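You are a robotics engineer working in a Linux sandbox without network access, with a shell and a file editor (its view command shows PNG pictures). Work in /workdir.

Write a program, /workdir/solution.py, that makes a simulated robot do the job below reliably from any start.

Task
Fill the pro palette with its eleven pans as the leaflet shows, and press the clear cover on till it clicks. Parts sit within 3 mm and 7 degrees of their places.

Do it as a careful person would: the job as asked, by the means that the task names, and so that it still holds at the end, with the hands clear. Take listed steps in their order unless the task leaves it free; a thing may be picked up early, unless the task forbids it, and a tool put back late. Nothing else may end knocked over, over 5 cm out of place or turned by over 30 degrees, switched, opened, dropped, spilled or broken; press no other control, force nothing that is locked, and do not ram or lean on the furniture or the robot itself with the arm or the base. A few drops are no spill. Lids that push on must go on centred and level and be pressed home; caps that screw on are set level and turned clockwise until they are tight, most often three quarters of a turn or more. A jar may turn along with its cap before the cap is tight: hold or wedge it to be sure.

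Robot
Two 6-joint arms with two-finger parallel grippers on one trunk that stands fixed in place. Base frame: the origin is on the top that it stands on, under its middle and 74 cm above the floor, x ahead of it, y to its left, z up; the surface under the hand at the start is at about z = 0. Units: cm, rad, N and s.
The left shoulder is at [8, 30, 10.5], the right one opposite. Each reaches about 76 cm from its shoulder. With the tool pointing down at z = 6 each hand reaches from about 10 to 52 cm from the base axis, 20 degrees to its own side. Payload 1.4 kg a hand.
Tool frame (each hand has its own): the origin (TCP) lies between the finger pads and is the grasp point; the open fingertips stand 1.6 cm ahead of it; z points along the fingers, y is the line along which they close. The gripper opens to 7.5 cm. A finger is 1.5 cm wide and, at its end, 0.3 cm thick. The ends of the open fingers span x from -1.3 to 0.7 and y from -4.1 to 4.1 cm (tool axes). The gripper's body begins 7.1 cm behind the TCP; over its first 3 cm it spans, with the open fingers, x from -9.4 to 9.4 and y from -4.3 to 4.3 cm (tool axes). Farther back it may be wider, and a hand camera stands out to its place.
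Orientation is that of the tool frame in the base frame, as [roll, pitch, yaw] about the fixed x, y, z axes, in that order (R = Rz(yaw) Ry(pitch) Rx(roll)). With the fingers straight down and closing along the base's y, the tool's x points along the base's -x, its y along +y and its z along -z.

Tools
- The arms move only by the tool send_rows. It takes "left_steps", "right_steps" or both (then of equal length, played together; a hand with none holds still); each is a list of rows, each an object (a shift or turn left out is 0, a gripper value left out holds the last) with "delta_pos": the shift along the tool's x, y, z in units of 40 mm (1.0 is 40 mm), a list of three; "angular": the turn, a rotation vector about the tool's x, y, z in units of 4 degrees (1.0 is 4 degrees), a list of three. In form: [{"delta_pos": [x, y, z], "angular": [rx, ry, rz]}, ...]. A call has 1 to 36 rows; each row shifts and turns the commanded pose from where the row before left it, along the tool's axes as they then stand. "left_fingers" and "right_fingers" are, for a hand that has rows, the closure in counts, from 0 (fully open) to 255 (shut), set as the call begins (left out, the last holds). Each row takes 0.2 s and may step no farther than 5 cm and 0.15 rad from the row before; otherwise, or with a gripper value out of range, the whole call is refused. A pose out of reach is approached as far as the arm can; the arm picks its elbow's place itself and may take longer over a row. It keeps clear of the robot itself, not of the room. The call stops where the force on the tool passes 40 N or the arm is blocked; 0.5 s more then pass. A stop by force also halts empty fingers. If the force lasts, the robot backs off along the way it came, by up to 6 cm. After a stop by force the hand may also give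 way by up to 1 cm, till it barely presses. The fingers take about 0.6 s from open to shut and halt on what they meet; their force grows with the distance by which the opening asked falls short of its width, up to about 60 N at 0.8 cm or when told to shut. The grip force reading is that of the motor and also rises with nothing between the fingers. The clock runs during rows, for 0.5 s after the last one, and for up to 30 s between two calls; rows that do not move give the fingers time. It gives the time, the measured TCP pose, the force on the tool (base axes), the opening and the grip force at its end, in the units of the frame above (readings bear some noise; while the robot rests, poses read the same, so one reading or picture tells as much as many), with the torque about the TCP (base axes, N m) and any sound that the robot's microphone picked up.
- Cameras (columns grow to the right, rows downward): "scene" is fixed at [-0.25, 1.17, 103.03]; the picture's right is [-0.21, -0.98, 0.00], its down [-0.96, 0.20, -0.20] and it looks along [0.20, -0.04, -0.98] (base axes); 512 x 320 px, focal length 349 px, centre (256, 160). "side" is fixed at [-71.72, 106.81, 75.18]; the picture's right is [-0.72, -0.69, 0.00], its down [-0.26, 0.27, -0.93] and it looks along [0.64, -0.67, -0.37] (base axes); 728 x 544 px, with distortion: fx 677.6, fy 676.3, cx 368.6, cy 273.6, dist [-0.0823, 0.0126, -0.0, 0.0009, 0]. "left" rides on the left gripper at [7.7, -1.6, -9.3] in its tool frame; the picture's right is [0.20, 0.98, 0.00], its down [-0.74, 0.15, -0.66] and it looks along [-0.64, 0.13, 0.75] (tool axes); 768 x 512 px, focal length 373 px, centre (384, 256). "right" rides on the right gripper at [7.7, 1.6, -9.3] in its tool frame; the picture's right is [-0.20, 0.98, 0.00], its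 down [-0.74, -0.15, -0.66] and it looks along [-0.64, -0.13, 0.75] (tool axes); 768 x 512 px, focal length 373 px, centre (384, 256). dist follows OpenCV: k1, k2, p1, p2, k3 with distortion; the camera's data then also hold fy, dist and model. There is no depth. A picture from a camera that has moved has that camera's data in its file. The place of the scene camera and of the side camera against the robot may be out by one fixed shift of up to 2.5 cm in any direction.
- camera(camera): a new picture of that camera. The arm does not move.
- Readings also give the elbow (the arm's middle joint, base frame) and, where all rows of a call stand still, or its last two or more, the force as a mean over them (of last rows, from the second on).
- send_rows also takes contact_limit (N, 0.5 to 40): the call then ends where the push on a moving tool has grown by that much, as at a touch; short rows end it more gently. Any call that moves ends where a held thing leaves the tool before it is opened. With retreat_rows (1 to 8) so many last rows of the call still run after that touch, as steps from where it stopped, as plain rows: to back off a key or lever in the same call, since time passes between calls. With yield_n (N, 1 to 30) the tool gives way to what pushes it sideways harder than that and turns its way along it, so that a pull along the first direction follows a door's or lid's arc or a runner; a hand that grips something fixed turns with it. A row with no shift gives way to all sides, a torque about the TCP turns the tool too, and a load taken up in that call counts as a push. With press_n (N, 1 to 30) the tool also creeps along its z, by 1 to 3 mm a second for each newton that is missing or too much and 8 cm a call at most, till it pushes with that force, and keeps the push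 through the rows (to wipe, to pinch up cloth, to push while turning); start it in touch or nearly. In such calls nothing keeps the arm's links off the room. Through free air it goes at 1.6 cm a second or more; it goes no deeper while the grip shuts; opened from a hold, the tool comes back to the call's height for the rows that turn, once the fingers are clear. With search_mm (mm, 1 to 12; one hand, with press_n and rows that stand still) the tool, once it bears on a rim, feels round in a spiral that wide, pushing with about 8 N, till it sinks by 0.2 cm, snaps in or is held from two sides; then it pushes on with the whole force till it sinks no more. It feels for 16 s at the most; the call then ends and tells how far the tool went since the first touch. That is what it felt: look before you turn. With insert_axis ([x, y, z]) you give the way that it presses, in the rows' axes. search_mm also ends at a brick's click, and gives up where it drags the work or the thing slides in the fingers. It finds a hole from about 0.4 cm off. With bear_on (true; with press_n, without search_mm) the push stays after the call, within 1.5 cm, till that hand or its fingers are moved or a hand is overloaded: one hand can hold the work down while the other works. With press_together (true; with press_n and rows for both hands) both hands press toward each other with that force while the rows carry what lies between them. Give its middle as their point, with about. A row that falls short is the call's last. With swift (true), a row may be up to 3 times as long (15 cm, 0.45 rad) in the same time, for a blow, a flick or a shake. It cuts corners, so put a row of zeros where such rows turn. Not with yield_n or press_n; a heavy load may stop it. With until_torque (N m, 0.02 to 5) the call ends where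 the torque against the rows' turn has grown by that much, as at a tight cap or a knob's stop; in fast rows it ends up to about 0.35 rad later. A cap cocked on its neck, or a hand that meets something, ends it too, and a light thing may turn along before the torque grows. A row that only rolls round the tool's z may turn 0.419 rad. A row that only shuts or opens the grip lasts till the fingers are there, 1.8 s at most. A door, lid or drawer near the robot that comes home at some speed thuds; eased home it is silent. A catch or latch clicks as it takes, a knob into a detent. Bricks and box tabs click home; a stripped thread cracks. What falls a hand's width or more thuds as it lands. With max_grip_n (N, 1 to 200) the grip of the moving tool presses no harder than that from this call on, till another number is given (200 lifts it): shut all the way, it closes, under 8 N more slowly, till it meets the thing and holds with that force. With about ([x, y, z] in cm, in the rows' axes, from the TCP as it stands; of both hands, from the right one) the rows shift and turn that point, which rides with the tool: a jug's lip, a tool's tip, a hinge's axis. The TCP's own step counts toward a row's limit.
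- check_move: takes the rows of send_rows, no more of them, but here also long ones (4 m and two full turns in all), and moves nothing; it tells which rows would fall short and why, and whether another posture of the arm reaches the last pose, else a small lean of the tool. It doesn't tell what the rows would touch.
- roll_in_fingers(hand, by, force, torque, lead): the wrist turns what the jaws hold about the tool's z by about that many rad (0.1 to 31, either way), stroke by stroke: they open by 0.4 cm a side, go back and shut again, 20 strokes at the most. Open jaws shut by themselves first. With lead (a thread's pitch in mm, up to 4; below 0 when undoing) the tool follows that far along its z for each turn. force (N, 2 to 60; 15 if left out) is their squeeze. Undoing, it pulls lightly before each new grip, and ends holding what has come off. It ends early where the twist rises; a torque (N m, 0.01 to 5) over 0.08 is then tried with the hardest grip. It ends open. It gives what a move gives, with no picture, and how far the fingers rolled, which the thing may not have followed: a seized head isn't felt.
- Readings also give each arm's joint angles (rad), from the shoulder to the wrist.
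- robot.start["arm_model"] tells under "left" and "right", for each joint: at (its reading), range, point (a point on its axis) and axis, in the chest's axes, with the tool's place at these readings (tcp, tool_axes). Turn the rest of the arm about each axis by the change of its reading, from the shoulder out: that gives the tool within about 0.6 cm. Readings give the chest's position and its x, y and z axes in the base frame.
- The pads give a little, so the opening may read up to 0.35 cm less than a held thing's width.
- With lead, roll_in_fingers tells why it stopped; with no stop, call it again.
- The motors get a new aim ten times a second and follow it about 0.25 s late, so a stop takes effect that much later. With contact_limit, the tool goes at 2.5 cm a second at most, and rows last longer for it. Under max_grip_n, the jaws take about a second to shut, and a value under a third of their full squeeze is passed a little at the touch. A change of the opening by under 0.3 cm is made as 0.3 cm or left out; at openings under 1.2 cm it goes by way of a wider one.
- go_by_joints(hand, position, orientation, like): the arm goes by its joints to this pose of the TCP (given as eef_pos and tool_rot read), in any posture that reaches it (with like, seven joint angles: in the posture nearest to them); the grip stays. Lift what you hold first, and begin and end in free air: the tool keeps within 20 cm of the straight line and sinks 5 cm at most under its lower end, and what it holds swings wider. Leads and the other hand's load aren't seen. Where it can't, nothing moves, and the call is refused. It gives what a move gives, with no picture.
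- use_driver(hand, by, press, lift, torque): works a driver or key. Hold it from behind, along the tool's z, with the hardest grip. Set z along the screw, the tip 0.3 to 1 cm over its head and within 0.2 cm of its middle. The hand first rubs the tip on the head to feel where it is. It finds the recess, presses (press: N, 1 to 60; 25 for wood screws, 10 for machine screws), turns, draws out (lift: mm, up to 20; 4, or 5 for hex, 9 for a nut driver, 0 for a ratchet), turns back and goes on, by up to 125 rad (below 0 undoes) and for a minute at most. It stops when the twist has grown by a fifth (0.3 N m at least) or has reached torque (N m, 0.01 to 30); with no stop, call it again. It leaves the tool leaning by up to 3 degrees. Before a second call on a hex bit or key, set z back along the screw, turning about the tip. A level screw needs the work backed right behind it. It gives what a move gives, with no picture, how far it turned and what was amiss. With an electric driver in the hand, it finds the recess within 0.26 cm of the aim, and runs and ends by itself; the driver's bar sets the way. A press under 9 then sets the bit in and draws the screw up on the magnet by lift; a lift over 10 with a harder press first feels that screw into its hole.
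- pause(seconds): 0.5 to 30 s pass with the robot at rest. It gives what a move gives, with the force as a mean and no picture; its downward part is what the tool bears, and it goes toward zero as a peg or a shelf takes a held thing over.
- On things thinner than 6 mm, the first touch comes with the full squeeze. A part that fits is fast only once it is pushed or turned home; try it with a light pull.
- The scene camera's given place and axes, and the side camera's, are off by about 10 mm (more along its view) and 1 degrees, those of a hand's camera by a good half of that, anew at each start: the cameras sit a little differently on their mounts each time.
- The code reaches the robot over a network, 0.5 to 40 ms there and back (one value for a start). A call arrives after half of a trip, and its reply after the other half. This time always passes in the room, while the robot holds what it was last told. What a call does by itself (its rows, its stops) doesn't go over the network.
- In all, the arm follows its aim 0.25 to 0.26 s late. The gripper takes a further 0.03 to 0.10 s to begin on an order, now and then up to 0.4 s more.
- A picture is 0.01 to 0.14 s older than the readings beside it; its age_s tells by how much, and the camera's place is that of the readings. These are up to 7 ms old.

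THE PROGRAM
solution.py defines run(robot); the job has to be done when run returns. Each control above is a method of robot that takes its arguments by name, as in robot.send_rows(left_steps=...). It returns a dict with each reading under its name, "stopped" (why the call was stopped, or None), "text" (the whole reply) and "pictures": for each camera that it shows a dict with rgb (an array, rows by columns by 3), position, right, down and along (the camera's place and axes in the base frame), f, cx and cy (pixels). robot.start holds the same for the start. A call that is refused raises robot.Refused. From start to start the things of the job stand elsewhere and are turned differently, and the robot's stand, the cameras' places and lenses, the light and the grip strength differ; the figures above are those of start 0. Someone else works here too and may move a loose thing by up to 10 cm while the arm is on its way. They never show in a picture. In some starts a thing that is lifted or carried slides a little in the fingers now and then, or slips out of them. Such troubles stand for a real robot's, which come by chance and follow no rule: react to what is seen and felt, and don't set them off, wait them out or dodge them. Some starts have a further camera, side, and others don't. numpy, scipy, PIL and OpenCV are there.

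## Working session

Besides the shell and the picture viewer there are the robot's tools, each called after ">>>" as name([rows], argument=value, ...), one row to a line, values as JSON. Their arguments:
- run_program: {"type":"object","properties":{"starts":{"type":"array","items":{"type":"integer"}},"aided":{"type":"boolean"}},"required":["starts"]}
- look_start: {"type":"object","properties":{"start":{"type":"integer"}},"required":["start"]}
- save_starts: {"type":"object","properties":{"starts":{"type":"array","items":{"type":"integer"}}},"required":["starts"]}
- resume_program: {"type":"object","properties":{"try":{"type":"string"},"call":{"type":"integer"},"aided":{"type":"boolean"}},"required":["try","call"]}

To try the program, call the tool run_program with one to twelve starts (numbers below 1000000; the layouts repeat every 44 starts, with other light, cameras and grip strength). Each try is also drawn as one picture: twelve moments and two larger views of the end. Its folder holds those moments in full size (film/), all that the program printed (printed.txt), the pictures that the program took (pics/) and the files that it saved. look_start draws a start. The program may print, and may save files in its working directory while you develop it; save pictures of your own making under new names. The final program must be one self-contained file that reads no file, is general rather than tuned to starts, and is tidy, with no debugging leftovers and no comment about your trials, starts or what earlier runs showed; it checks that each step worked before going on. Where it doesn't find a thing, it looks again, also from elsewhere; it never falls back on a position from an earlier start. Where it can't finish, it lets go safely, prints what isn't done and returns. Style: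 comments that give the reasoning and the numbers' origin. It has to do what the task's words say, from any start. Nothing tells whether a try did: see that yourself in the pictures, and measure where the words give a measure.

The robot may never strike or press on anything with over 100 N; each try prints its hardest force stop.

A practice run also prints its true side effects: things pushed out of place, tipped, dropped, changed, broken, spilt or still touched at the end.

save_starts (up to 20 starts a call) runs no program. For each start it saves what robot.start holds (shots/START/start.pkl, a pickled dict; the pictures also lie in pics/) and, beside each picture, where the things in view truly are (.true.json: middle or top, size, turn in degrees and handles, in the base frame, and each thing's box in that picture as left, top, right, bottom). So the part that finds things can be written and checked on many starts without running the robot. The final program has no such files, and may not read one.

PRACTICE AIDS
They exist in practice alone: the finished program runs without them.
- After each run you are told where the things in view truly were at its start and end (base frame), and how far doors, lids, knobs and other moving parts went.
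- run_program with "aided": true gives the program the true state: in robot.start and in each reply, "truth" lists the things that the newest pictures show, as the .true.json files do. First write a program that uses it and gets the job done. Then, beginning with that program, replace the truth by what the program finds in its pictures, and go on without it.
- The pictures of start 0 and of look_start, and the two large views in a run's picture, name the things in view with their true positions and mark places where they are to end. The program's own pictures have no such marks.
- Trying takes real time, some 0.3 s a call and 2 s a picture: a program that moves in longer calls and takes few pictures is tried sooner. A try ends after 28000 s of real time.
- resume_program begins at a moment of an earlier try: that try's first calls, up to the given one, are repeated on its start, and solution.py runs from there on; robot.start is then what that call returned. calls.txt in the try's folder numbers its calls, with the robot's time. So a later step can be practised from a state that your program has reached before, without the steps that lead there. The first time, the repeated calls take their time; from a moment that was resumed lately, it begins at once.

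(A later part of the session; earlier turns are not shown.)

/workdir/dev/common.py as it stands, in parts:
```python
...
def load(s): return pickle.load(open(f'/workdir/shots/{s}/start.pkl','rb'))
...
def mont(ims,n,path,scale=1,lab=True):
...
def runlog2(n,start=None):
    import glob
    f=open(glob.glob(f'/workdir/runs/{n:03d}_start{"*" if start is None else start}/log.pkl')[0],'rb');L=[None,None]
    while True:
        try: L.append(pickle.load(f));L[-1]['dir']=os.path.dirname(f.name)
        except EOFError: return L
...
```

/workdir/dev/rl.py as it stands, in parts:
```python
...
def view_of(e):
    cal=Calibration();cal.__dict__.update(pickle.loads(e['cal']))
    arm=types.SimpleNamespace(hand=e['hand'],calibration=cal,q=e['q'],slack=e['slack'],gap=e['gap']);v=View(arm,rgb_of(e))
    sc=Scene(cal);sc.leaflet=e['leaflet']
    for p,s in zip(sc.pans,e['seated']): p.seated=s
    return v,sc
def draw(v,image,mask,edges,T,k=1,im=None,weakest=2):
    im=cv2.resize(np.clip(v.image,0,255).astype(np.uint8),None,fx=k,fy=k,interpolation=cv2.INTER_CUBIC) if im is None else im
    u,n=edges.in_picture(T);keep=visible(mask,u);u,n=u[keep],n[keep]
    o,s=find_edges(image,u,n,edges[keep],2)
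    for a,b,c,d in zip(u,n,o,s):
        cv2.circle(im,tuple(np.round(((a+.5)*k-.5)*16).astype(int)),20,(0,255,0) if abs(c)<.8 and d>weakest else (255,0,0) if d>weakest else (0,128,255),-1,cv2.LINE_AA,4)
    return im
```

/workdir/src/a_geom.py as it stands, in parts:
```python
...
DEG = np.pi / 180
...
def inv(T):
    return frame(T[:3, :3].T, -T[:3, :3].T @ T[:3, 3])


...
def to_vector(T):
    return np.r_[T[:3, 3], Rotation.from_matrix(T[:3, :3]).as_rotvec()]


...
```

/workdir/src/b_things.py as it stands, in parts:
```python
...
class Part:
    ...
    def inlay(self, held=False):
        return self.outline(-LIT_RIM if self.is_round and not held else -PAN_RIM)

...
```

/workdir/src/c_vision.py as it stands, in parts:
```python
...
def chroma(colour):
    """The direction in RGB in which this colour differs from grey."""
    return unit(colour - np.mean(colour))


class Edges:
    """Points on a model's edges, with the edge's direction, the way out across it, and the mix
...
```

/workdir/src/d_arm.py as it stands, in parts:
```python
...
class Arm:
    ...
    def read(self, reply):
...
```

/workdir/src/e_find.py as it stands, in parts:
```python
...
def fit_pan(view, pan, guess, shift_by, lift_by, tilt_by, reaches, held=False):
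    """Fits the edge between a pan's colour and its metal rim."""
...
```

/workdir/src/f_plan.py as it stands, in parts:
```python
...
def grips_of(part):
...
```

```bash
cd /workdir; cat src/f_plan.py; cat dev/dbg.py dev/common.py dev/rl.py dev/v3.py dev/build.py
```

```text
# ---------------------------------------------------------------- keeping clear of things
# An arm and what it holds are a set of balls (x, y, z, radius), sized from the tool's description
# and the side camera's picture. Everything else is a block with rounded upright edges.

TRAVEL_HEIGHT = 5.2  # of fingertips and held things: 1 cm over the cover's handle, the highest thing that lies about


@functools.cache
def hand_balls(hand, gap):
    slices = ((1.3, 0.15, 0.17, (0.42, 0, -0.42)), (0.95, 0.18, 0.2, (0.4, -0.15, -0.7)), (0.6, 0.21, 0.22, (0.37, -0.35, -1.05)),
              (-0.4, 0.3, 0.32, (0.3, -0.8, -1.9)), (-1.5, 0.42, 0.45, (0.2, -1.3, -2.8)),
              (-3.2, 0.8, 0.85, (-0.1, -2.1, -4.1)), (-5.3, 1.2, 1.3, (-0.6, -3.3, -6)))
    fingers = [[x, s * (y + gap / 2), z, radius] for s in (1, -1) for z, y, radius, xs in slices for x in xs]
    body = [[x, y, -8, 1.9] for x in (-7.8, -4.4, -1) for y in (-3.2, 0, 3.2)] + [[-4.4, 0, z, 3.3] for z in (-11, -14, -17)]
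    camera = [[8.3, -1.6 * SIDE[hand], -10, 2.1], [4.5, -SIDE[hand], -11, 1.3], [1, 0, -12, 1.3]]
    return np.array(fingers + body + camera)


def tool_balls(hand, gap, held=None, hold=None):
    balls = hand_balls(hand, round(gap, 1))
    if held is None:
        return balls
    points = apply(hold, held.hull())
    return np.vstack([balls, np.c_[points, np.full(len(points), 0.01)]])


def arm_balls(hand, joints, in_tool):
    """The balls of the hand and forearm, and those of the upper arm."""
    tool, p, axes = chain(hand, joints)
    wrist = [[*(p[4] + SIDE[hand] * d * axes[4]), 3.8] for d in (4, 7)] + [[*p[3], 3.6], [*(p[3] + p[4]) / 2, 3.3]]
    forearm = [[*(p[3] + t * (p[2] - p[3]) + [0, 0, 3 * t]), 3.6 + t] for t in (0.2, 0.4, 0.6, 0.8, 1)]
    upper = [[*(p[1] + t * (p[2] - p[1])), 3.6] for t in (0, 0.15, 0.3, 0.45, 0.6, 0.75)]
    return np.vstack([np.c_[apply(tool, in_tool[:, :3]), in_tool[:, 3]], wrist, forearm]), np.array(upper)


def block(top, half, height, radius=0.0, margin=0.0):
    """An obstacle that hangs `height` under the pose `top`; `margin` is to be kept from it."""
    return inv(top @ shift(z=-height / 2)), np.array([half[0] - radius, half[1] - radius, height / 2, radius, margin])


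def blocks_of(part, margin=0.0):
    blocks = [block(part.pose, part.half, part.height, part.half[0] * part.is_round, margin)]
    if part.is_cover:
        blocks.append(block(part.pose @ shift(z=HANDLE_HEIGHT), HANDLE_HALF, HANDLE_HEIGHT, 0, margin))
    return blocks


def floor(height):
    return block(shift(z=height), (300, 300), 50)


def robot_blocks():
    """The scene camera's post (foot, collar and leaning pole) and the arms' plates and pedestals."""
    blocks = [block(shift(z=5), (5.2, 5.2), 5, 5.2, 0.4), block(shift(z=10), (3.8, 3.8), 5, 3.8, 1),
              block(shift(z=8) @ frame(ry(-0.32)) @ shift(z=45), (2.2, 2.2), 45, 2.2, 1)]
    for hand in SIDE:
        x, y, _ = shoulder(hand)
        blocks += [block(shift(x, y, 12), (4, 4), 12, 4, 1.2), block(shift(x - 1, y, 0.8), (4, 9.5), 0.8)]
    return blocks


def distances(points, blocks):
    """From each point to each block, less the block's margin."""
    poses, sizes = (np.array(column) for column in zip(*blocks))
    out = np.abs(np.einsum("bij,pj->pbi", poses[:, :3, :3], points) + poses[:, :3, 3]) - sizes[:, :3]
    level_, upright = out[..., :2], out[..., 2]
    level_ = np.linalg.norm(np.maximum(level_, 0), axis=2) + np.minimum(level_.max(2), 0) - sizes[:, 3]
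    return np.hypot(np.maximum(level_, 0), np.maximum(upright, 0)) + np.minimum(np.maximum(level_, upright), 0) - sizes[:, 4]


class Room:
    """What one arm, with these balls in its tool frame, has to keep clear of."""

    def __init__(self, arm, in_tool, blocks, other_arm):
        self.arm, self.in_tool, self.blocks, self.other_arm = arm, in_tool, blocks, other_arm

    def clearance(self, joints):
        balls, upper = arm_balls(self.arm.hand, joints, self.in_tool)
        between = lambda a, b: (np.linalg.norm(a[:, None, :3] - b[:, :3], axis=2) - a[:, 3:] - b[:, 3]).min()
        return min((distances(balls[:, :3], self.blocks) - balls[:, 3:]).min(),
                   between(balls[:len(self.in_tool)], upper) - 1, between(np.vstack([balls, upper]), self.other_arm) - 2)

    def leg(self, a, b):
        """A way that is straight in the joints, but with the tool's height changing evenly."""
        hand = self.arm.hand
        start, end = forward(hand, a), forward(hand, b)
        count = int(max(np.linalg.norm(jacobian(hand, q, T[:3, 3])[:3] @ (b - a)) for q, T in ((a, start), (b, end))) / 2.6)
        count, path = max(count, int(np.abs(b - a).max() / 0.09), pieces(start, end, 2.6, 0.09)), []
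        for t in np.arange(1, count) / count:
            T = forward(hand, a + t * (b - a))
            T[2, 3] = start[2, 3] + t * (end[2, 3] - start[2, 3])
            joints = self.arm.solve(T, 0.0)
            path.append(a + t * (b - a) if joints is None else joints)
        return path + [b]

    def route(self, goal):
        """The shortest clear way from where the arm is, by up to three of some handy poses; or None."""
        hand, nodes = self.arm.hand, [self.arm.joints, goal]
        for end in nodes[:2]:
            T, swing = forward(hand, end), -SIDE[hand] * end[0]
            poses = [shift(z=rise) @ T for rise in (2, 6)]
            for radius, z, roll in itertools.product((22, 31), (9, 13), {0, *(round(SIDE[hand] * q[5], 1) for q in nodes[:2])}):
                poses.append(around(hand, swing, radius, z, roll))
            nodes += [joints for joints in map(self.arm.solve, poses) if joints is not None]
        # The arm cuts corners by up to 1 cm; less is accepted only where an end itself has less.
        room = [min(self.clearance(joints), 1.0) for joints in nodes]
        length = np.linalg.norm((np.array(nodes)[:, None] - np.array(nodes)) * [3, 3, 3, 1, 1, 0.6], axis=2) + 0.1

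        @functools.cache
        def clear(i, j):
            path = self.leg(nodes[i], nodes[j])
            return path if all(self.clearance(joints) > min(room[i], room[j]) - 0.2 for joints in path) else None

        roomy = [i for i in range(2, len(nodes)) if room[i] >= min(max(room[:2]), 0.6)]
        ways = [list(zip((0, *via), (*via, 1))) for count in range(4) for via in itertools.permutations(roomy, count)]
        for way in sorted(ways, key=lambda way: sum(length[leg] for leg in way)):
            if all(clear(*leg) for leg in way):
                return [joints for leg in way for joints in clear(*leg) + [nodes[leg[1]]]]
        return None


def around(hand, swing, radius, z, roll=0.0, pitch=0.0):
    """A tool pose given round the arm's own axis."""
    x, y, _ = shoulder(hand)
    return frame(pointing_down(swing + roll, pitch), (x + radius * np.cos(swing), y + radius * np.sin(swing), z))


def radius_of(hand, T):
    return np.linalg.norm(T[:2, 3] - shoulder(hand)[:2])


# ---------------------------------------------------------------- ways to grip a part

class Grip:
    """`hold` is the part's pose in the tool frame, `width` what lies between the pads, `gap` their
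    opening on the way down; `cost` is what speaks against this grip."""

    def __init__(self, yaw, pitch, tip_height, width, spare, cost):
        # Pitched, a corner of the fingertip (0.55 cm from its middle) reaches lowest.
        tip = frame(pointing_down(yaw, pitch), (0, 0, tip_height + 0.55 * abs(np.sin(pitch))))
        self.hold = inv(tip @ shift(z=-TIP))
        self.yaw, self.pitch, self.width, self.gap, self.cost = yaw, pitch, width, min(width + 2 * spare, FULL_GAP), cost


def grips_of(part):
    if part.is_cover:  # by the handle, best lengthwise, as the pads then leave it least play
        return [Grip(k * np.pi / 2, pitch * DEG, 0.3, 2 * HANDLE_HALF[1 - k % 2], 0.9, k % 2 + abs(pitch) / 10)
                for k in range(4) for pitch in (0, 10, -10, 20)]
    # A seated pan stands out by 0.8 cm: the fingertips may reach down 0.65 cm of that.
    yaws = np.arange(24) * np.pi / 12 if part.is_round else np.arange(4) * np.pi / 2
    return [Grip(yaw, pitch * DEG, -depth, 2 * part.half[1 - round(yaw / (np.pi / 2)) % 2], spare, cost + (pitch / 20) ** 2)
            for yaw in yaws for pitch in (0, 8, -8, 15, -15, 22, -22, 29, 36)
            for depth, spare, cost in ((0.65, 0.8, 0), (0.65, 0.4, 0.5), (0.45, 0.25, 2))]
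# ---- development wrapper
import pickle,time,os,json
np.set_printoptions(precision=2,suppress=True,linewidth=170)
LOG=[];TRUTH={};NC=[0];T0=time.process_time()
def P_(*a): print(f'[{NC[0]}]',*a)
class Spy:
    def __init__(s,r): s.r=r;s.start=r.start;s.Refused=r.Refused;s.tr(r.start)
    def tr(s,r):
        for t in r.get('truth',[]) or []: TRUTH[t['name']]=t
    def __getattr__(s,n):
        f=getattr(s.r,n)
        def g(**k):
            r=f(**k);NC[0]+=1;s.tr(r)
            x=[l for l in r['text'].split('\n') if not l.startswith(('left_','right_','chest','clock','left joints','right joints','elbow','picture'))]
            if n!='camera' and (r['stopped'] or 'heard' in r['text'] or 'reach' in r['text'] or 'press_n' in k): P_('   ',n,{a:b for a,b in k.items() if 'steps' not in a and 'axis' not in a},r['stopped'],' | '.join(x)[:330])
            return r
        return g
def _wrap(cls,name,after):
    f=getattr(cls,name)
    def g(s,*a,**k):
        r=f(s,*a,**k);after(s,r,*a,**k);return r
    setattr(cls,name,g)
def _look(s,arm,afresh=False,_f=Job.look):
    before=arm.tool;LAST.clear();n=len(LOG)
    try: v=_f(s,arm,afresh)
    finally:
        LOG[-1].update(hold=arm.hold,held=arm.held and arm.held.name,cal=pickle.dumps(s.calibration.__dict__ if len(LOG)<30 else {k:v for k,v in s.calibration.__dict__.items() if k!='P'}),seated=[p.seated for p in s.scene.pans],truth=dict(TRUTH),leaflet=s.scene.leaflet)
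        pickle.dump(LOG[-1],open('log.pkl','ab'))
    d=to_vector(inv(before)@arm.tool);m=''
    if arm.held is not None:
        a,z,t,y=s.scene.misfit(arm.held,arm.tool@arm.hold);m=f'held {LAST.get("hold","")} aside {a:.2f} up {z:.2f} tilt {t/DEG:.1f} turn {y/DEG:.1f}'
    P_(f'look {n} {arm.hand[0]}',arm.tool[:3,3].round(1),LAST.get('pal',''),f'corr {np.linalg.norm(d[:3]):.2f} {np.linalg.norm(d[3:])/DEG:.1f}' if v.shows_palette else '-',m)
    return v
LAST={}
Job.look=_look
_wrap(View,'__init__',lambda s,r,arm,rgb:LOG.append(dict(hand=arm.hand,q=arm.q,slack=arm.slack,gap=arm.gap,call=NC[0])))
_wrap(Calibration,'surprise',lambda s,r,h,q,sl,fit:LAST.update(pal=f'pal {fit.match:.2f}/{fit.seen} s{r:.1f}'))
def _hold(s,arm,view,_f=Job.see_hold):
    h=arm.hold;r=_f(s,arm,view);d=to_vector(inv(h)@arm.hold);LAST['hold']=f'd {np.linalg.norm(d[:3]):.2f} {np.linalg.norm(d[3:])/DEG:.1f} depth {TIP-arm.hold[2,3]:.2f}'+('' if r else ' NOT SEEN');return r
Job.see_hold=_hold
_wrap(Job,'choose_grip',lambda s,r,p:P_(f'grip {p.name} at',p.pose[:3,3].round(1),f'tilt {tilt_of(p.pose)/DEG:.0f}',r[0].hand,f'pitch {r[1].pitch/DEG:.0f} gap {r[1].gap:.1f} cost {r[1].cost:.1f}','direct' if r[2] else 'relay',f'cpu {time.process_time()-T0:.0f}'))
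def _home(s,view,part,_f=Scene.is_home,_m=Scene.misfit):
    got=[]
    Scene.misfit=lambda s,p,T:(got.append(_m(s,p,T)),got[-1])[1]
    r=_f(s,view,part);Scene.misfit=_m;a,z,t,y=got[-1];P_(f'   home {part.name} {r} {a:.2f} {z:.2f} {t/DEG:.1f} {y/DEG:.1f}');return r
Scene.is_home=_home
def _bear(s,r):
    tr=TRUTH;P_('palette',to_vector(s.calibration.palette)[[0,1,5]],tr.get('pro palette',{}).get('centre'),'leaflet',s.scene.leaflet is not None and to_vector(s.scene.leaflet)[[0,1,5]],tr.get('palette leaflet',{}).get('centre'),tr.get('palette leaflet',{}).get('yaw'),f'cpu {time.process_time()-T0:.0f}')
    o=[]
    for p in s.scene.parts:
        t=tr.get('palette cover' if p.is_cover else p.name)
        o.append(p.name[:4]+(' NONE' if p.pose is None else ' ?' if not t else f' {np.linalg.norm(p.pose[:2,3]-t["centre"][:2]):.1f}'+(f' t{tilt_of(p.pose)/DEG:.0f}/{t["tilt"]:.0f}' if t["tilt"] or tilt_of(p.pose)>.03 else '')))
    P_('; '.join(o))
    if STOP_AFTER_SURVEY: raise Setback('survey only')
_wrap(Job,'get_bearings',_bear)
def _line(s,T,*a,_f=Arm.line,**k):
    _f(s,T,*a,**k)
    if VERBOSE: d=(s.tool-T)[:3,3]*10;P_('      line miss mm',d.round(1),(to_vector(inv(T)@s.tool)[3:]/DEG).round(1),'' if k.get('free',True) else 'contact')
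Arm.line=_line
def _trim(s,point,target,_f=Arm.trim):
    n=NC[0];_f(s,point,target);j=s.dipped(s.joints,point,target[2]);P_(f'      trim {NC[0]-n} miss mm',((apply(forward(s.hand,j),point)-target)[:2]*10).round(1),f'height {apply(s.tool,point)[2]-target[2]-.05:.2f}')
Arm.trim=_trim
def _enter(s,r,arm,aim):
    a,z,t,y=s.scene.misfit(arm.held,arm.tool@arm.hold);t_=TRUTH.get(arm.held.name,{}).get('centre');P_(f'      entered {arm.held.name} aside {a:.2f} up {z:.2f} stretch {arm.stretch:.3f}')
_wrap(Job,'enter',_enter)
_run=run
def run(robot):
    _run(Spy(robot));print(f'cpu {time.process_time()-T0:.0f} pictures {len(LOG)}')
STOP_AFTER_SURVEY=False;VERBOSE=False
import os,json,pickle,numpy as np
def load(s): return pickle.load(open(f'/workdir/shots/{s}/start.pkl','rb'))
def truth(s):
    T={}
    for c in ['scene','right','left','side']:
        try:
            for t in json.load(open(f'/workdir/shots/{s}/pics/000_{c}.true.json'))['things']: T[t['name']]=t
        except FileNotFoundError: pass
    return T
import cv2
def mont(ims,n,path,scale=1,lab=True):
    ims=[np.ascontiguousarray(i) for i in ims]
    if scale!=1: ims=[cv2.resize(i,None,fx=scale,fy=scale,interpolation=cv2.INTER_AREA if scale<1 else cv2.INTER_CUBIC) for i in ims]
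    H=max(i.shape[0] for i in ims);W=max(i.shape[1] for i in ims)
    ims=[np.pad(i,((0,H-i.shape[0]),(0,W-i.shape[1]),(0,0))) for i in ims]
    if lab:
        for k,i in enumerate(ims): cv2.putText(i,str(k if lab is True else lab[k]),(5,20),0,0.6,(255,0,0),2)
    ims+=[ims[0]*0]*(-len(ims)%n)
    cv2.imwrite(path,np.vstack([np.hstack(ims[i:i+n]) for i in range(0,len(ims),n)])[:,:,::-1])
def runlog(n):
    import glob
    return pickle.load(open(glob.glob(f'/workdir/runs/{n:03d}_*/log.pkl')[0],'rb'))
def runlog2(n,start=None):
    import glob
    f=open(glob.glob(f'/workdir/runs/{n:03d}_start{"*" if start is None else start}/log.pkl')[0],'rb');L=[None,None]
    while True:
        try: L.append(pickle.load(f));L[-1]['dir']=os.path.dirname(f.name)
        except EOFError: return L
def rgb_of(e): return cv2.imdecode(e['png'],1) if 'png' in e else cv2.imread(f"{e['dir']}/pics/{e['call']:03d}_{e['hand']}.png")[:,:,::-1].copy()
from build import src
from common import *
import types,sys
exec(src());np.set_printoptions(precision=2,suppress=True,linewidth=170)
def view_of(e):
    cal=Calibration();cal.__dict__.update(pickle.loads(e['cal']))
    arm=types.SimpleNamespace(hand=e['hand'],calibration=cal,q=e['q'],slack=e['slack'],gap=e['gap']);v=View(arm,rgb_of(e))
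    sc=Scene(cal);sc.leaflet=e['leaflet']
    for p,s in zip(sc.pans,e['seated']): p.seated=s
    return v,sc
def draw(v,image,mask,edges,T,k=1,im=None,weakest=2):
    im=cv2.resize(np.clip(v.image,0,255).astype(np.uint8),None,fx=k,fy=k,interpolation=cv2.INTER_CUBIC) if im is None else im
    u,n=edges.in_picture(T);keep=visible(mask,u);u,n=u[keep],n[keep]
    o,s=find_edges(image,u,n,edges[keep],2)
    for a,b,c,d in zip(u,n,o,s):
        cv2.circle(im,tuple(np.round(((a+.5)*k-.5)*16).astype(int)),20,(0,255,0) if abs(c)<.8 and d>weakest else (255,0,0) if d>weakest else (0,128,255),-1,cv2.LINE_AA,4)
    return im
from common import *
import sys
n,*s=sys.argv[1].split(':');L=runlog2(int(n),s[0] if s else None);idx=[int(i) for i in sys.argv[2].split(',')]
x0,y0,x1,y1=[int(v) for v in sys.argv[3].split(',')] if len(sys.argv)>3 else (0,0,768,512)
n=int(sys.argv[4]) if len(sys.argv)>4 else 2
mont([rgb_of(L[i])[y0:y1,x0:x1] for i in idx],n,'/workdir/dev/a.png',1400/n/(x1-x0),lab=idx)
import sys,glob
def src(upto='z'): return ''.join(open(f).read() for f in sorted(glob.glob('/workdir/src/*.py')) if f.split('/')[-1][0]<=upto)
if __name__=='__main__':
    s=src(sys.argv[2] if len(sys.argv)>2 else 'z')
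    if len(sys.argv)>1 and sys.argv[1]!='-': s+='\n\n'+open(sys.argv[1]).read()
    open('/workdir/solution.py','w').write(s);print(len(s.split('\n')),'lines')
```

```bash
cd /workdir; sed -i "s/{e\['call'\]:03d}/{e['call']+1:03d}/" dev/common.py; grep -n "contour" runs/016_start18/printed.txt | head -20; sed -n 1,75p runs/016_start18/printed.txt | cut -c1-260
```

```text
20:[42] grip contour pan at [54.9  8.1  0.8] tilt 0 left pitch 22 gap 6.8 cost 1.2 relay cpu 15
23:[56] grip contour pan at [11.9 -6.8  1.4] tilt 0 right pitch 0 gap 6.8 cost 0.0 direct cpu 16
25:Setback: the fingers missed the contour pan
26:[64] grip contour pan at [11.8 -6.6  1.7] tilt 0 right pitch -8 gap 4.4 cost 0.2 direct cpu 16
28:[66] grip contour pan at [ 8.8 -1.5  1.7] tilt 0 right pitch -15 gap 4.4 cost 0.6 direct cpu 17
31:Setback: there is no room to put the contour pan down
32:Setback: there is no room to put the contour pan down
33:Setback: there is no room to put the contour pan down
34:Setback: there is no room to put the contour pan down
35:[78] grip contour pan at [ 8.8 -1.6  1.9] tilt 0 left pitch -15 gap 4.4 cost 0.6 relay cpu 19
51:Setback: the contour pan wasn't found
54:Setback: there is no room to put the contour pan down
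71:Setback: the contour pan wasn't found
72:Setback: there is no room to put the contour pan down
75:Setback: there is no room to put the contour pan down
90:Setback: the contour pan wasn't found
91:Setback: there is no room to put the contour pan down
94:Setback: there is no room to put the contour pan down
109:Setback: the contour pan wasn't found
110:Setback: there is no room to put the contour pan down
[5] look 2 r [29.5 -6.4 13. ]  - 
[7] look 3 r [12.5 -4.6 12.6] pal 0.93/455 s0.8 corr 0.64 1.3 
[9] look 4 r [ 25.1 -24.9  15.3] pal 0.99/409 s3.0 corr 0.39 1.0 
[11] look 5 r [ 38.  -21.5  13.6] pal 0.87/498 s2.5 corr 0.63 1.3 
[14] look 6 r [ 34.6 -13.7  12.9] pal 0.98/520 s3.4 corr 0.23 0.4 
[16] look 7 r [ 25.9 -29.8  15.1] pal 0.94/514 s4.7 corr 0.18 0.7 
[19] look 8 l [16.2 -9.  14.8] pal 0.98/493 s1.4 corr 0.45 1.2 
[21] look 9 l [25.9 -4.6 14.8] pal 0.92/519 s2.2 corr 0.27 0.6 
[23] look 10 l [12.9  4.9 13.5] pal 0.99/519 s2.6 corr 0.36 0.3 
[23] palette [ 26.8  -20.39  -0.01] [26.6, -20.5, 1.8] leaflet [ 48.7  -21.     0.08] [58.9, -20.4, 13.3] -87.0 cpu 14
[23] high 0.1; cont 0.1; face 0.6; oran 0.1; pink 0.4 t18/19; red  0.4; gree 0.5; purp 0.4; teal 0.3 t21/21; yell 0.5; blue 0.3; cove 0.3
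[23] grip highlighter pan at [ 36.8 -21.5   1.5] tilt 0 right pitch 0 gap 6.8 cost 0.0 direct cpu 14
[26] look 11 r [ 36.8 -21.5   7. ] pal 0.88/133 s2.5 corr 0.14 0.2 
[33] look 12 r [ 30.9 -27.    7.6] pal 0.96/223 s2.9 corr 0.16 0.4 held d 0.05 1.0 depth 0.65 aside 0.19 up 3.29 tilt 0.6 turn 0.2
[35] look 13 r [ 30.9 -26.8   5.3] pal 0.95/210 s2.7 corr 0.06 0.2 held d 0.00 0.6 depth 0.65 aside 0.11 up 1.00 tilt 0.8 turn 0.5
[38]       trim 3 miss mm [-0.2  0.1] height 0.26
[39]       entered highlighter pan aside 0.02 up -0.11 stretch 1.000
[42] look 14 r [ 30.9 -26.6   6.9] pal 0.82/257 s2.7 corr 0.10 0.2 
[42]    home highlighter pan True 0.05 -0.07 0.0 0.2
[42] grip contour pan at [54.9  8.1  0.8] tilt 0 left pitch 22 gap 6.8 cost 1.2 relay cpu 15
[45] look 15 l [54.2  7.9  7.3]  - 
[52] look 16 l [11.5 -6.2  7.3] pal 0.94/242 s2.6 corr 0.29 0.3 held d 0.19 3.6 depth 0.66 aside 24.04 up 2.93 tilt 4.0 turn 88.7
[56] grip contour pan at [11.9 -6.8  1.4] tilt 0 right pitch 0 gap 6.8 cost 0.0 direct cpu 16
[59] look 17 r [11.9 -7.   6.7]  - 
Setback: the fingers missed the contour pan
[64] grip contour pan at [11.8 -6.6  1.7] tilt 0 right pitch -8 gap 4.4 cost 0.2 direct cpu 16
[66] look 18 r [11.9 -6.6  6.8] pal 0.95/157 s9.4 - 
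[66] grip contour pan at [ 8.8 -1.5  1.7] tilt 0 right pitch -15 gap 4.4 cost 0.6 direct cpu 17
[68] look 19 r [ 9.3 -1.5  6.8]  - 
[75] look 20 r [ 31.1 -20.3   7.5] pal 0.90/343 s2.8 corr 0.14 0.3 held d 0.78 40.4 depth -0.35 aside 0.90 up 2.24 tilt 40.8 turn 0.3
Setback: there is no room to put the contour pan down
Setback: there is no room to put the contour pan down
Setback: there is no room to put the contour pan down
Setback: there is no room to put the contour pan down
[78] grip contour pan at [ 8.8 -1.6  1.9] tilt 0 left pitch -15 gap 4.4 cost 0.6 relay cpu 19
[81] look 21 l [ 9.4 -2.   6.9] pal 0.93/99 s3.9 corr 0.12 0.2 
[83] look 22 l [11.2 10.7 14.9]  - 
[85] look 23 l [12.9  4.8 13. ]  - 
[87] look 24 l [14.4 -1.9 13. ] pal 0.92/498 s2.1 corr 0.16 0.2 
[89] look 25 l [11.1 10.8 13. ]  - 
[91] look 26 l [16.  -8.8 15.2] pal 0.97/355 s1.2 corr 0.09 0.1 
[93] look 27 l [20.2 16.  13.1] pal 0.96/447 s2.7 corr 0.09 0.3 
[95] look 28 l [20.1 44.1 12.8]  - 
[97] look 29 l [16.3 -8.7 15.2] pal 0.95/485 s1.4 corr 0.06 0.1 
[99] look 30 l [38.9 30.1 14.7]  - 
[102] look 31 r [ 28.6 -43.   15.1]  - held d 0.64 40.8 depth 0.28 aside 23.34 up 10.40 tilt 28.7 turn 10.8
[104] look 32 r [12.6 -5.  15.2]  - held d 1.00 30.8 depth 1.16 aside 24.34 up 11.41 tilt 3.5 turn 20.3
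[107] look 33 r [ 20.  -44.2  15. ]  - held d 1.02 31.0 depth 0.26 aside 26.82 up 10.18 tilt 28.6 turn 4.4
[109] look 34 r [ 37.8 -38.5  14.9] pal 0.99/89 s4.8 corr 0.14 0.4 held d 0.01 0.8 depth 0.25 aside 18.95 up 10.24 tilt 29.1 turn 54.9
[112] look 35 l [20.1 44.1 15.1]  - 
Setback: the contour pan wasn't found
[116] look 36 r [11.8 -6.7  7.6] pal 0.93/92 s3.0 corr 0.14 0.3 held d 0.89 53.5 depth 0.65 aside 23.65 up 3.36 tilt 53.4 turn 0.3
Setback: a straight move is out of the right arm's reach
Setback: there is no room to put the contour pan down
[118]     send_rows {} None right hand out of reach, approached as far as the arm can: row 5 (row 5: joint 4 at its end (1 is at the shoulder); short by 0.7 cm and 0.0 rad)
Setback: the right arm stopped: a row was out of reach
[121] look 37 r [ 15.8 -12.8  15.2] pal 0.91/418 s2.7 corr 0.14 0.5 held d 0.08 0.5 depth 0.71 aside 16.43 up 10.58 tilt 83.4 turn 79.3
[123] look 38 r [ 25.2 -35.5  14.7]  - held d 0.02 0.6 depth 0.69 aside 16.49 up 10.17 tilt 83.2 turn 23.3
[125] look 39 r [ 20.1 -15.9  12.9] pal 0.96/260 s1.8 corr 0.04 0.2 held d 0.02 0.4 depth 0.71 aside 12.01 up 8.57 tilt 68.9 turn 4.9
[127] look 40 r [26.   4.6 15.3]  - held d 0.23 1.7 depth 0.88 aside 26.19 up 10.97 tilt 85.0 turn 20.0
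[129] look 41 r [ 28.7 -43.2  13.1] pal 0.96/185 s3.9 corr 0.11 0.3 held d 0.20 1.6 depth 0.73 aside 22.63 up 8.80 tilt 70.3 turn 69.8
[131] look 42 r [34.1 -1.7 15.1] pal 0.93/88 s1.1 corr 0.03 0.1 held d 0.05 0.3 depth 0.77 aside 19.20 up 10.70 tilt 83.8 turn 85.6
[134] look 43 r [ 11.2 -10.8  13.1]  - held d 0.27 2.6 depth 0.98 aside 22.04 up 8.92 tilt 71.0 turn 84.7
[137] look 44 r [ 20.1 -44.1  15.4]  - held d 0.26 2.1 depth 0.78 aside 26.31 up 10.77 tilt 84.2 turn 5.0
[139] look 45 r [ 44.6 -40.3  15. ]  - held d 0.09 0.8 depth 0.72 aside 24.02 up 10.72 tilt 83.2 turn 54.8
[141] look 46 r [16.   8.8 15.3]  - held d 0.05 0.3 depth 0.75 aside 33.40 up 10.68 tilt 83.3 turn 36.3
[144] look 47 r [ 20.3 -44.2  13. ]  - held d 0.02 0.3 depth 0.77 aside 26.00 up 8.62 tilt 68.8 turn 54.3
[147] look 48 l [44.5 19.6 15.2]  - 
[149] look 49 l [25.3 35.3 13.1]  - 
[151] look 50 l [12.5  4.8 14.8]  - 
Setback: the contour pan wasn't found
Setback: there is no room to put the contour pan down
[153]     send_rows {} None right hand out of reach, approached as far as the arm can: row 5 (row 5: joint 4 at its end (1 is at the shoulder); short by 0.4 cm and 0.0 rad)
Setback: the right arm stopped: a row was out of reach
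Setback: there is no room to put the contour pan down
```

```bash
cd /workdir/dev; python v3.py 16:18 15,16,17,18,19,20; cat > q.py <<'E'
from common import *
import sys
n,s=sys.argv[1].split(':');L=runlog2(int(n),s);name=sys.argv[2]
last=None
for i,e in enumerate(L[2:],2):
    t=e['truth'].get(name)
    if t:
        k=(t['centre'],t.get('tilt'),t.get('yaw'))
        if k!=last: print(i,e['hand'],e['held'],k)
        last=k
E
python q.py 16:18 "contour pan" | head -12
```

```text
2 right None ([55.0, 8.2, 0.7], 0, 71.0)
16 left contour pan ([11.3, -7.0, 5.7], 2, 0.0)
17 right None ([11.7, -7.2, 0.7], 0, 2.0)
18 right None ([8.7, -1.9, 0.7], 0, -1.0)
20 right contour pan ([30.9, -20.8, 5.9], 1, 90.0)
21 left None ([27.6, -37.7, 11.4], 15, -20.0)
23 left None ([27.5, -37.7, 11.4], 15, -20.0)
29 left None ([27.4, -37.7, 11.4], 15, -20.0)
31 right contour pan ([28.6, -43.4, 13.5], 28, -80.0)
32 right contour pan ([12.3, -4.9, 13.2], 28, 76.0)
33 right contour pan ([19.9, -44.7, 13.2], 27, -95.0)
34 right contour pan ([38.0, -38.4, 13.5], 29, 35.0)[ WARN:0@0.011] global loadsave.cpp:275 findDecoder imread_('/workdir/runs/016_start18/pics/046_left.png'): can't open/read file: check file path/integrity
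Traceback (most recent call last):
  File "/workdir/dev/v3.py", line 6, in <module>
    mont([rgb_of(L[i])[y0:y1,x0:x1] for i in idx],n,'/workdir/dev/a.png',1400/n/(x1-x0),lab=idx)
          ~~~~~~^^^^^^
  File "/workdir/dev/common.py", line 29, in rgb_of
    def rgb_of(e): return cv2.imdecode(e['png'],1) if 'png' in e else cv2.imread(f"{e['dir']}/pics/{e['call']+1:03d}_{e['hand']}.png")[:,:,::-1].copy()
                                                                      ~~~~~~~~~~~~~~~~~~~~~~~~~~~~~~~~~~~~~~~~~~~~~~~~~~~~~~~~~~~~~~~~^^^^^^^^^^
TypeError: 'NoneType' object is not subscriptable
```

View /workdir/dev/a.png

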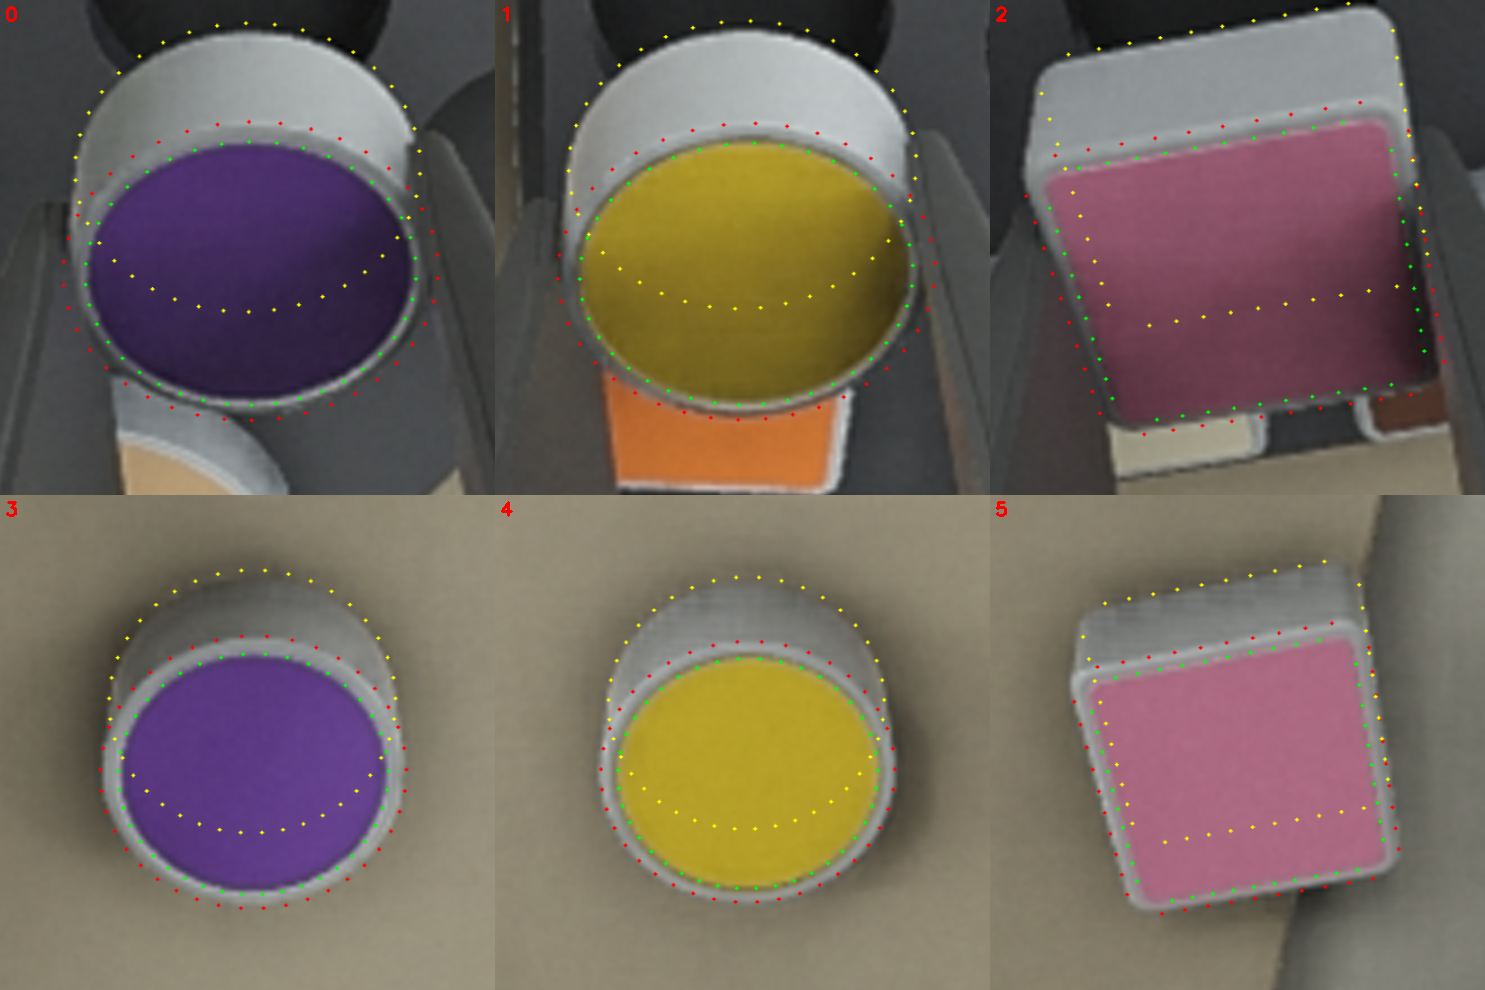

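```bash
cd /workdir/runs/016_start18; ls pics | grep png | head -30 | tr '\n' ' '; head -12 calls.txt | cut -c1-150; cd /workdir/dev; python -c "
from common import *
L=runlog2(16,18);print([(e['call'],e['hand']) for e in L[2:20]])"
```

```text
000_left.png 000_right.png 000_scene.png 000_side.png 006_right.png 009_right.png 011_right.png 014_right.png 018_right.png 021_right.png 025_left.png 027_left.png 030_left.png 034_right.png 043_right.png 046_right.png 054_right.png 058_left.png 067_left.png 076_right.png 085_right.png 087_right.png 096_right.png 103_left.png 105_left.png 108_left.png 110_left.png 112_left.png 114_left.png 117_left.png 1 1.3 s go_by_joints
2 3.8 s send_rows
3 4.5 s go_by_joints
4 11.7 s send_rows
5 11.7 s camera
6 19.6 s send_rows
7 19.6 s camera
8 24.1 s send_rows
9 24.1 s camera
10 29.9 s send_rows
11 29.9 s camera
12 37.9 s send_rows
[(5, 'right'), (7, 'right'), (9, 'right'), (11, 'right'), (14, 'right'), (16, 'right'), (19, 'left'), (21, 'left'), (23, 'left'), (26, 'right'), (33, 'right'), (35, 'right'), (42, 'right'), (45, 'left'), (52, 'left'), (59, 'right'), (66, 'right'), (68, 'right')]
```

```bash
cd /workdir/dev; python - <<'E'
s=open('common.py').read()
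i=s.index('def runlog2')
s=s[:i]+'''def runlog2(n,start=None):
    import glob
    f=open(glob.glob(f'/workdir/runs/{n:03d}_start{"*" if start is None else start}/log.pkl')[0],'rb');L=[None,None]
    d=os.path.dirname(f.name);P=sorted((p for p in glob.glob(d+'/pics/*.png') if not os.path.basename(p).startswith('000')),key=lambda p:int(os.path.basename(p).split('_')[0]))
    while True:
        try: L.append(pickle.load(f));L[-1]['file']=P[len(L)-3] if len(L)-3<len(P) else None
        except EOFError: return L
def rgb_of(e): return cv2.imread(e['file'])[:,:,::-1].copy()
'''
open('common.py','w').write(s)
E
python v3.py 16:18 15,16,17,18,19,20
```

```text
(no output)
```

View /workdir/dev/a.png

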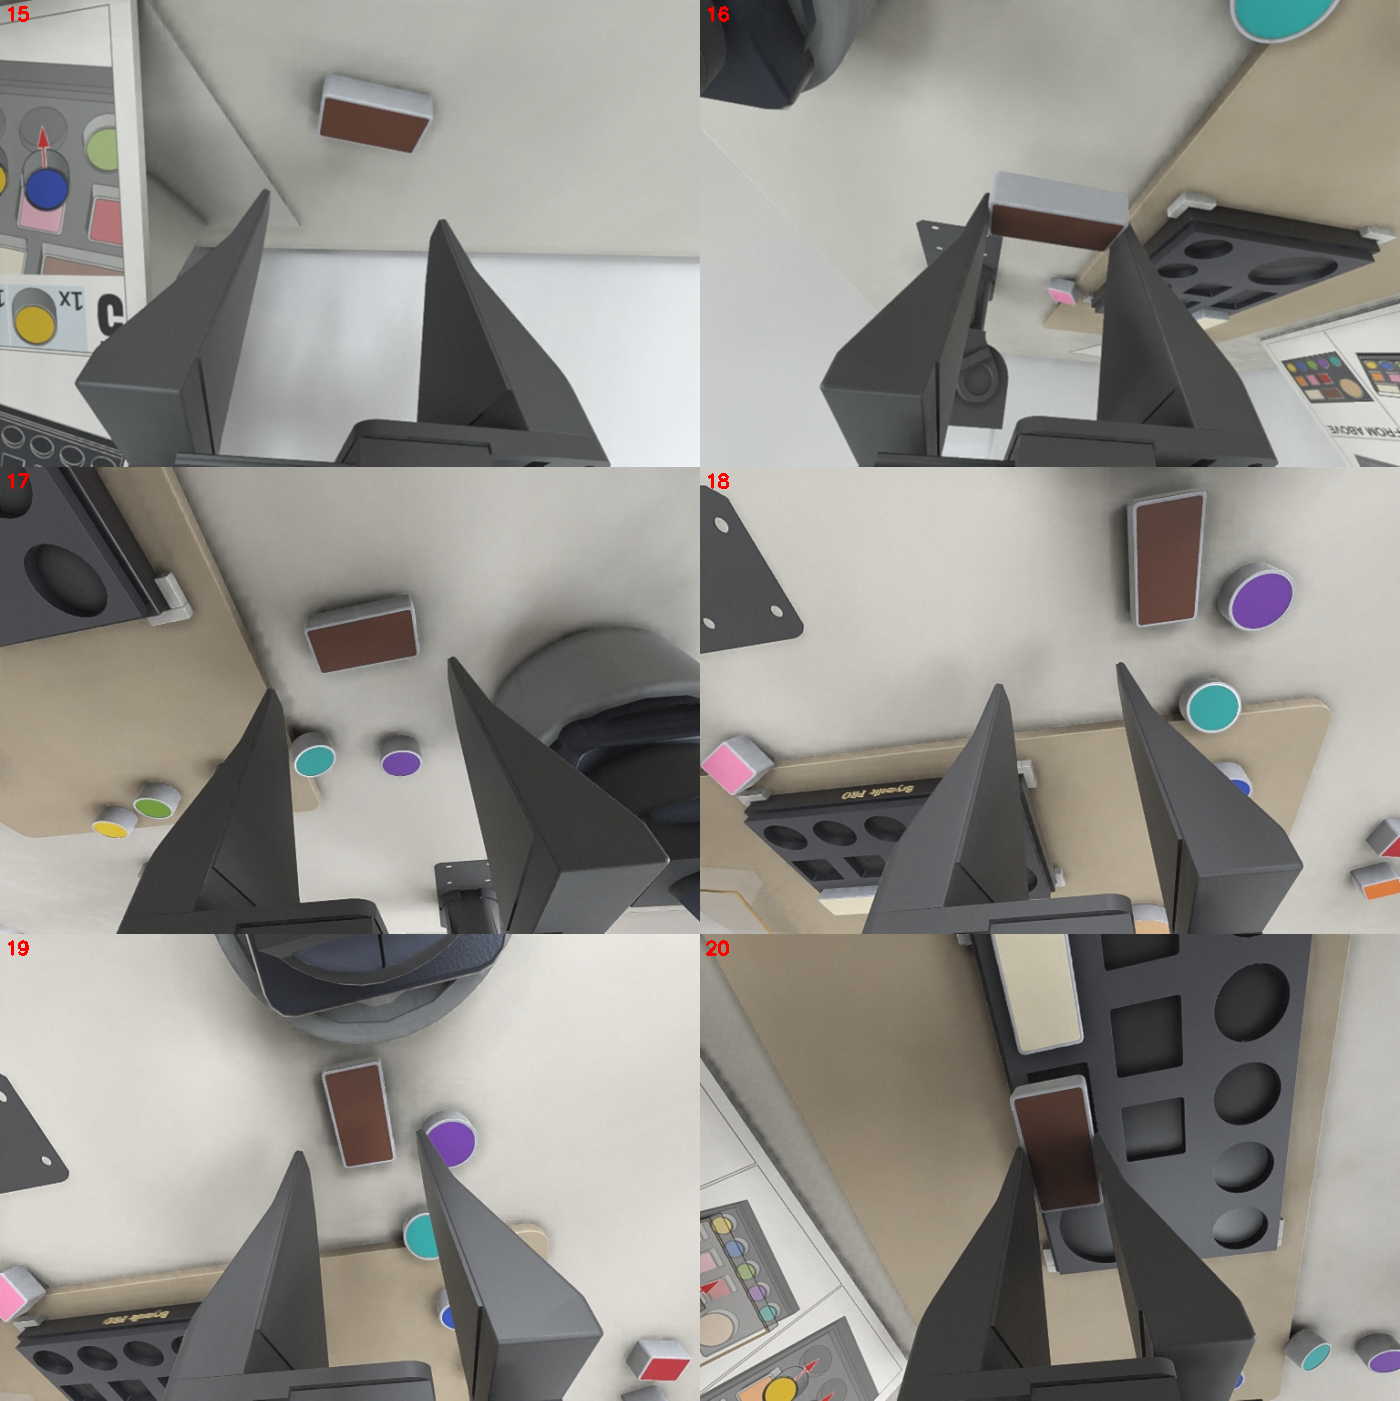

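```bash
cd /workdir/dev; cat > t11.py <<'E'
from rl import *
L=runlog2(16,18);e=L[20];v,sc=view_of(e);cal=v.calibration
pan=[p for p in sc.pans if p.name==e['held']][0]
mount=cal.mount(e['hand'])
g=[g for g in grips_of(pan) if abs(g.pitch+15*DEG)<1e-6 and abs(g.width-2.8)<.01][0]
ims=[]
for hold in (g.hold,e['hold']):
    f=fit_pan(v,pan,inv(mount)@hold,0.4,0.5,0.12,(10,6,3,2,2),held=True)
    print(f.match,f.seen,to_vector(inv(g.hold)@mount@f.pose))
    ed=Edges(*pan.inlay(True),-chroma(pan.colour),ceiling=0)
    for T in (inv(mount)@hold,f.pose):
        im=draw(v,v.linear,v.mask,ed,T,4,weakest=0.6+0.025*25.7);ims.append(im[4*130:4*330,4*320:4*470])
mont(ims,4,'a.png',0.6)
E
python t11.py
```

```text
0.0 31 [ 0.02  0.05 -0.27 -0.01  0.01 -0.  ]
0.7878787878787878 33 [ 0.03 -0.01 -0.87 -0.01 -1.09  2.94]
```

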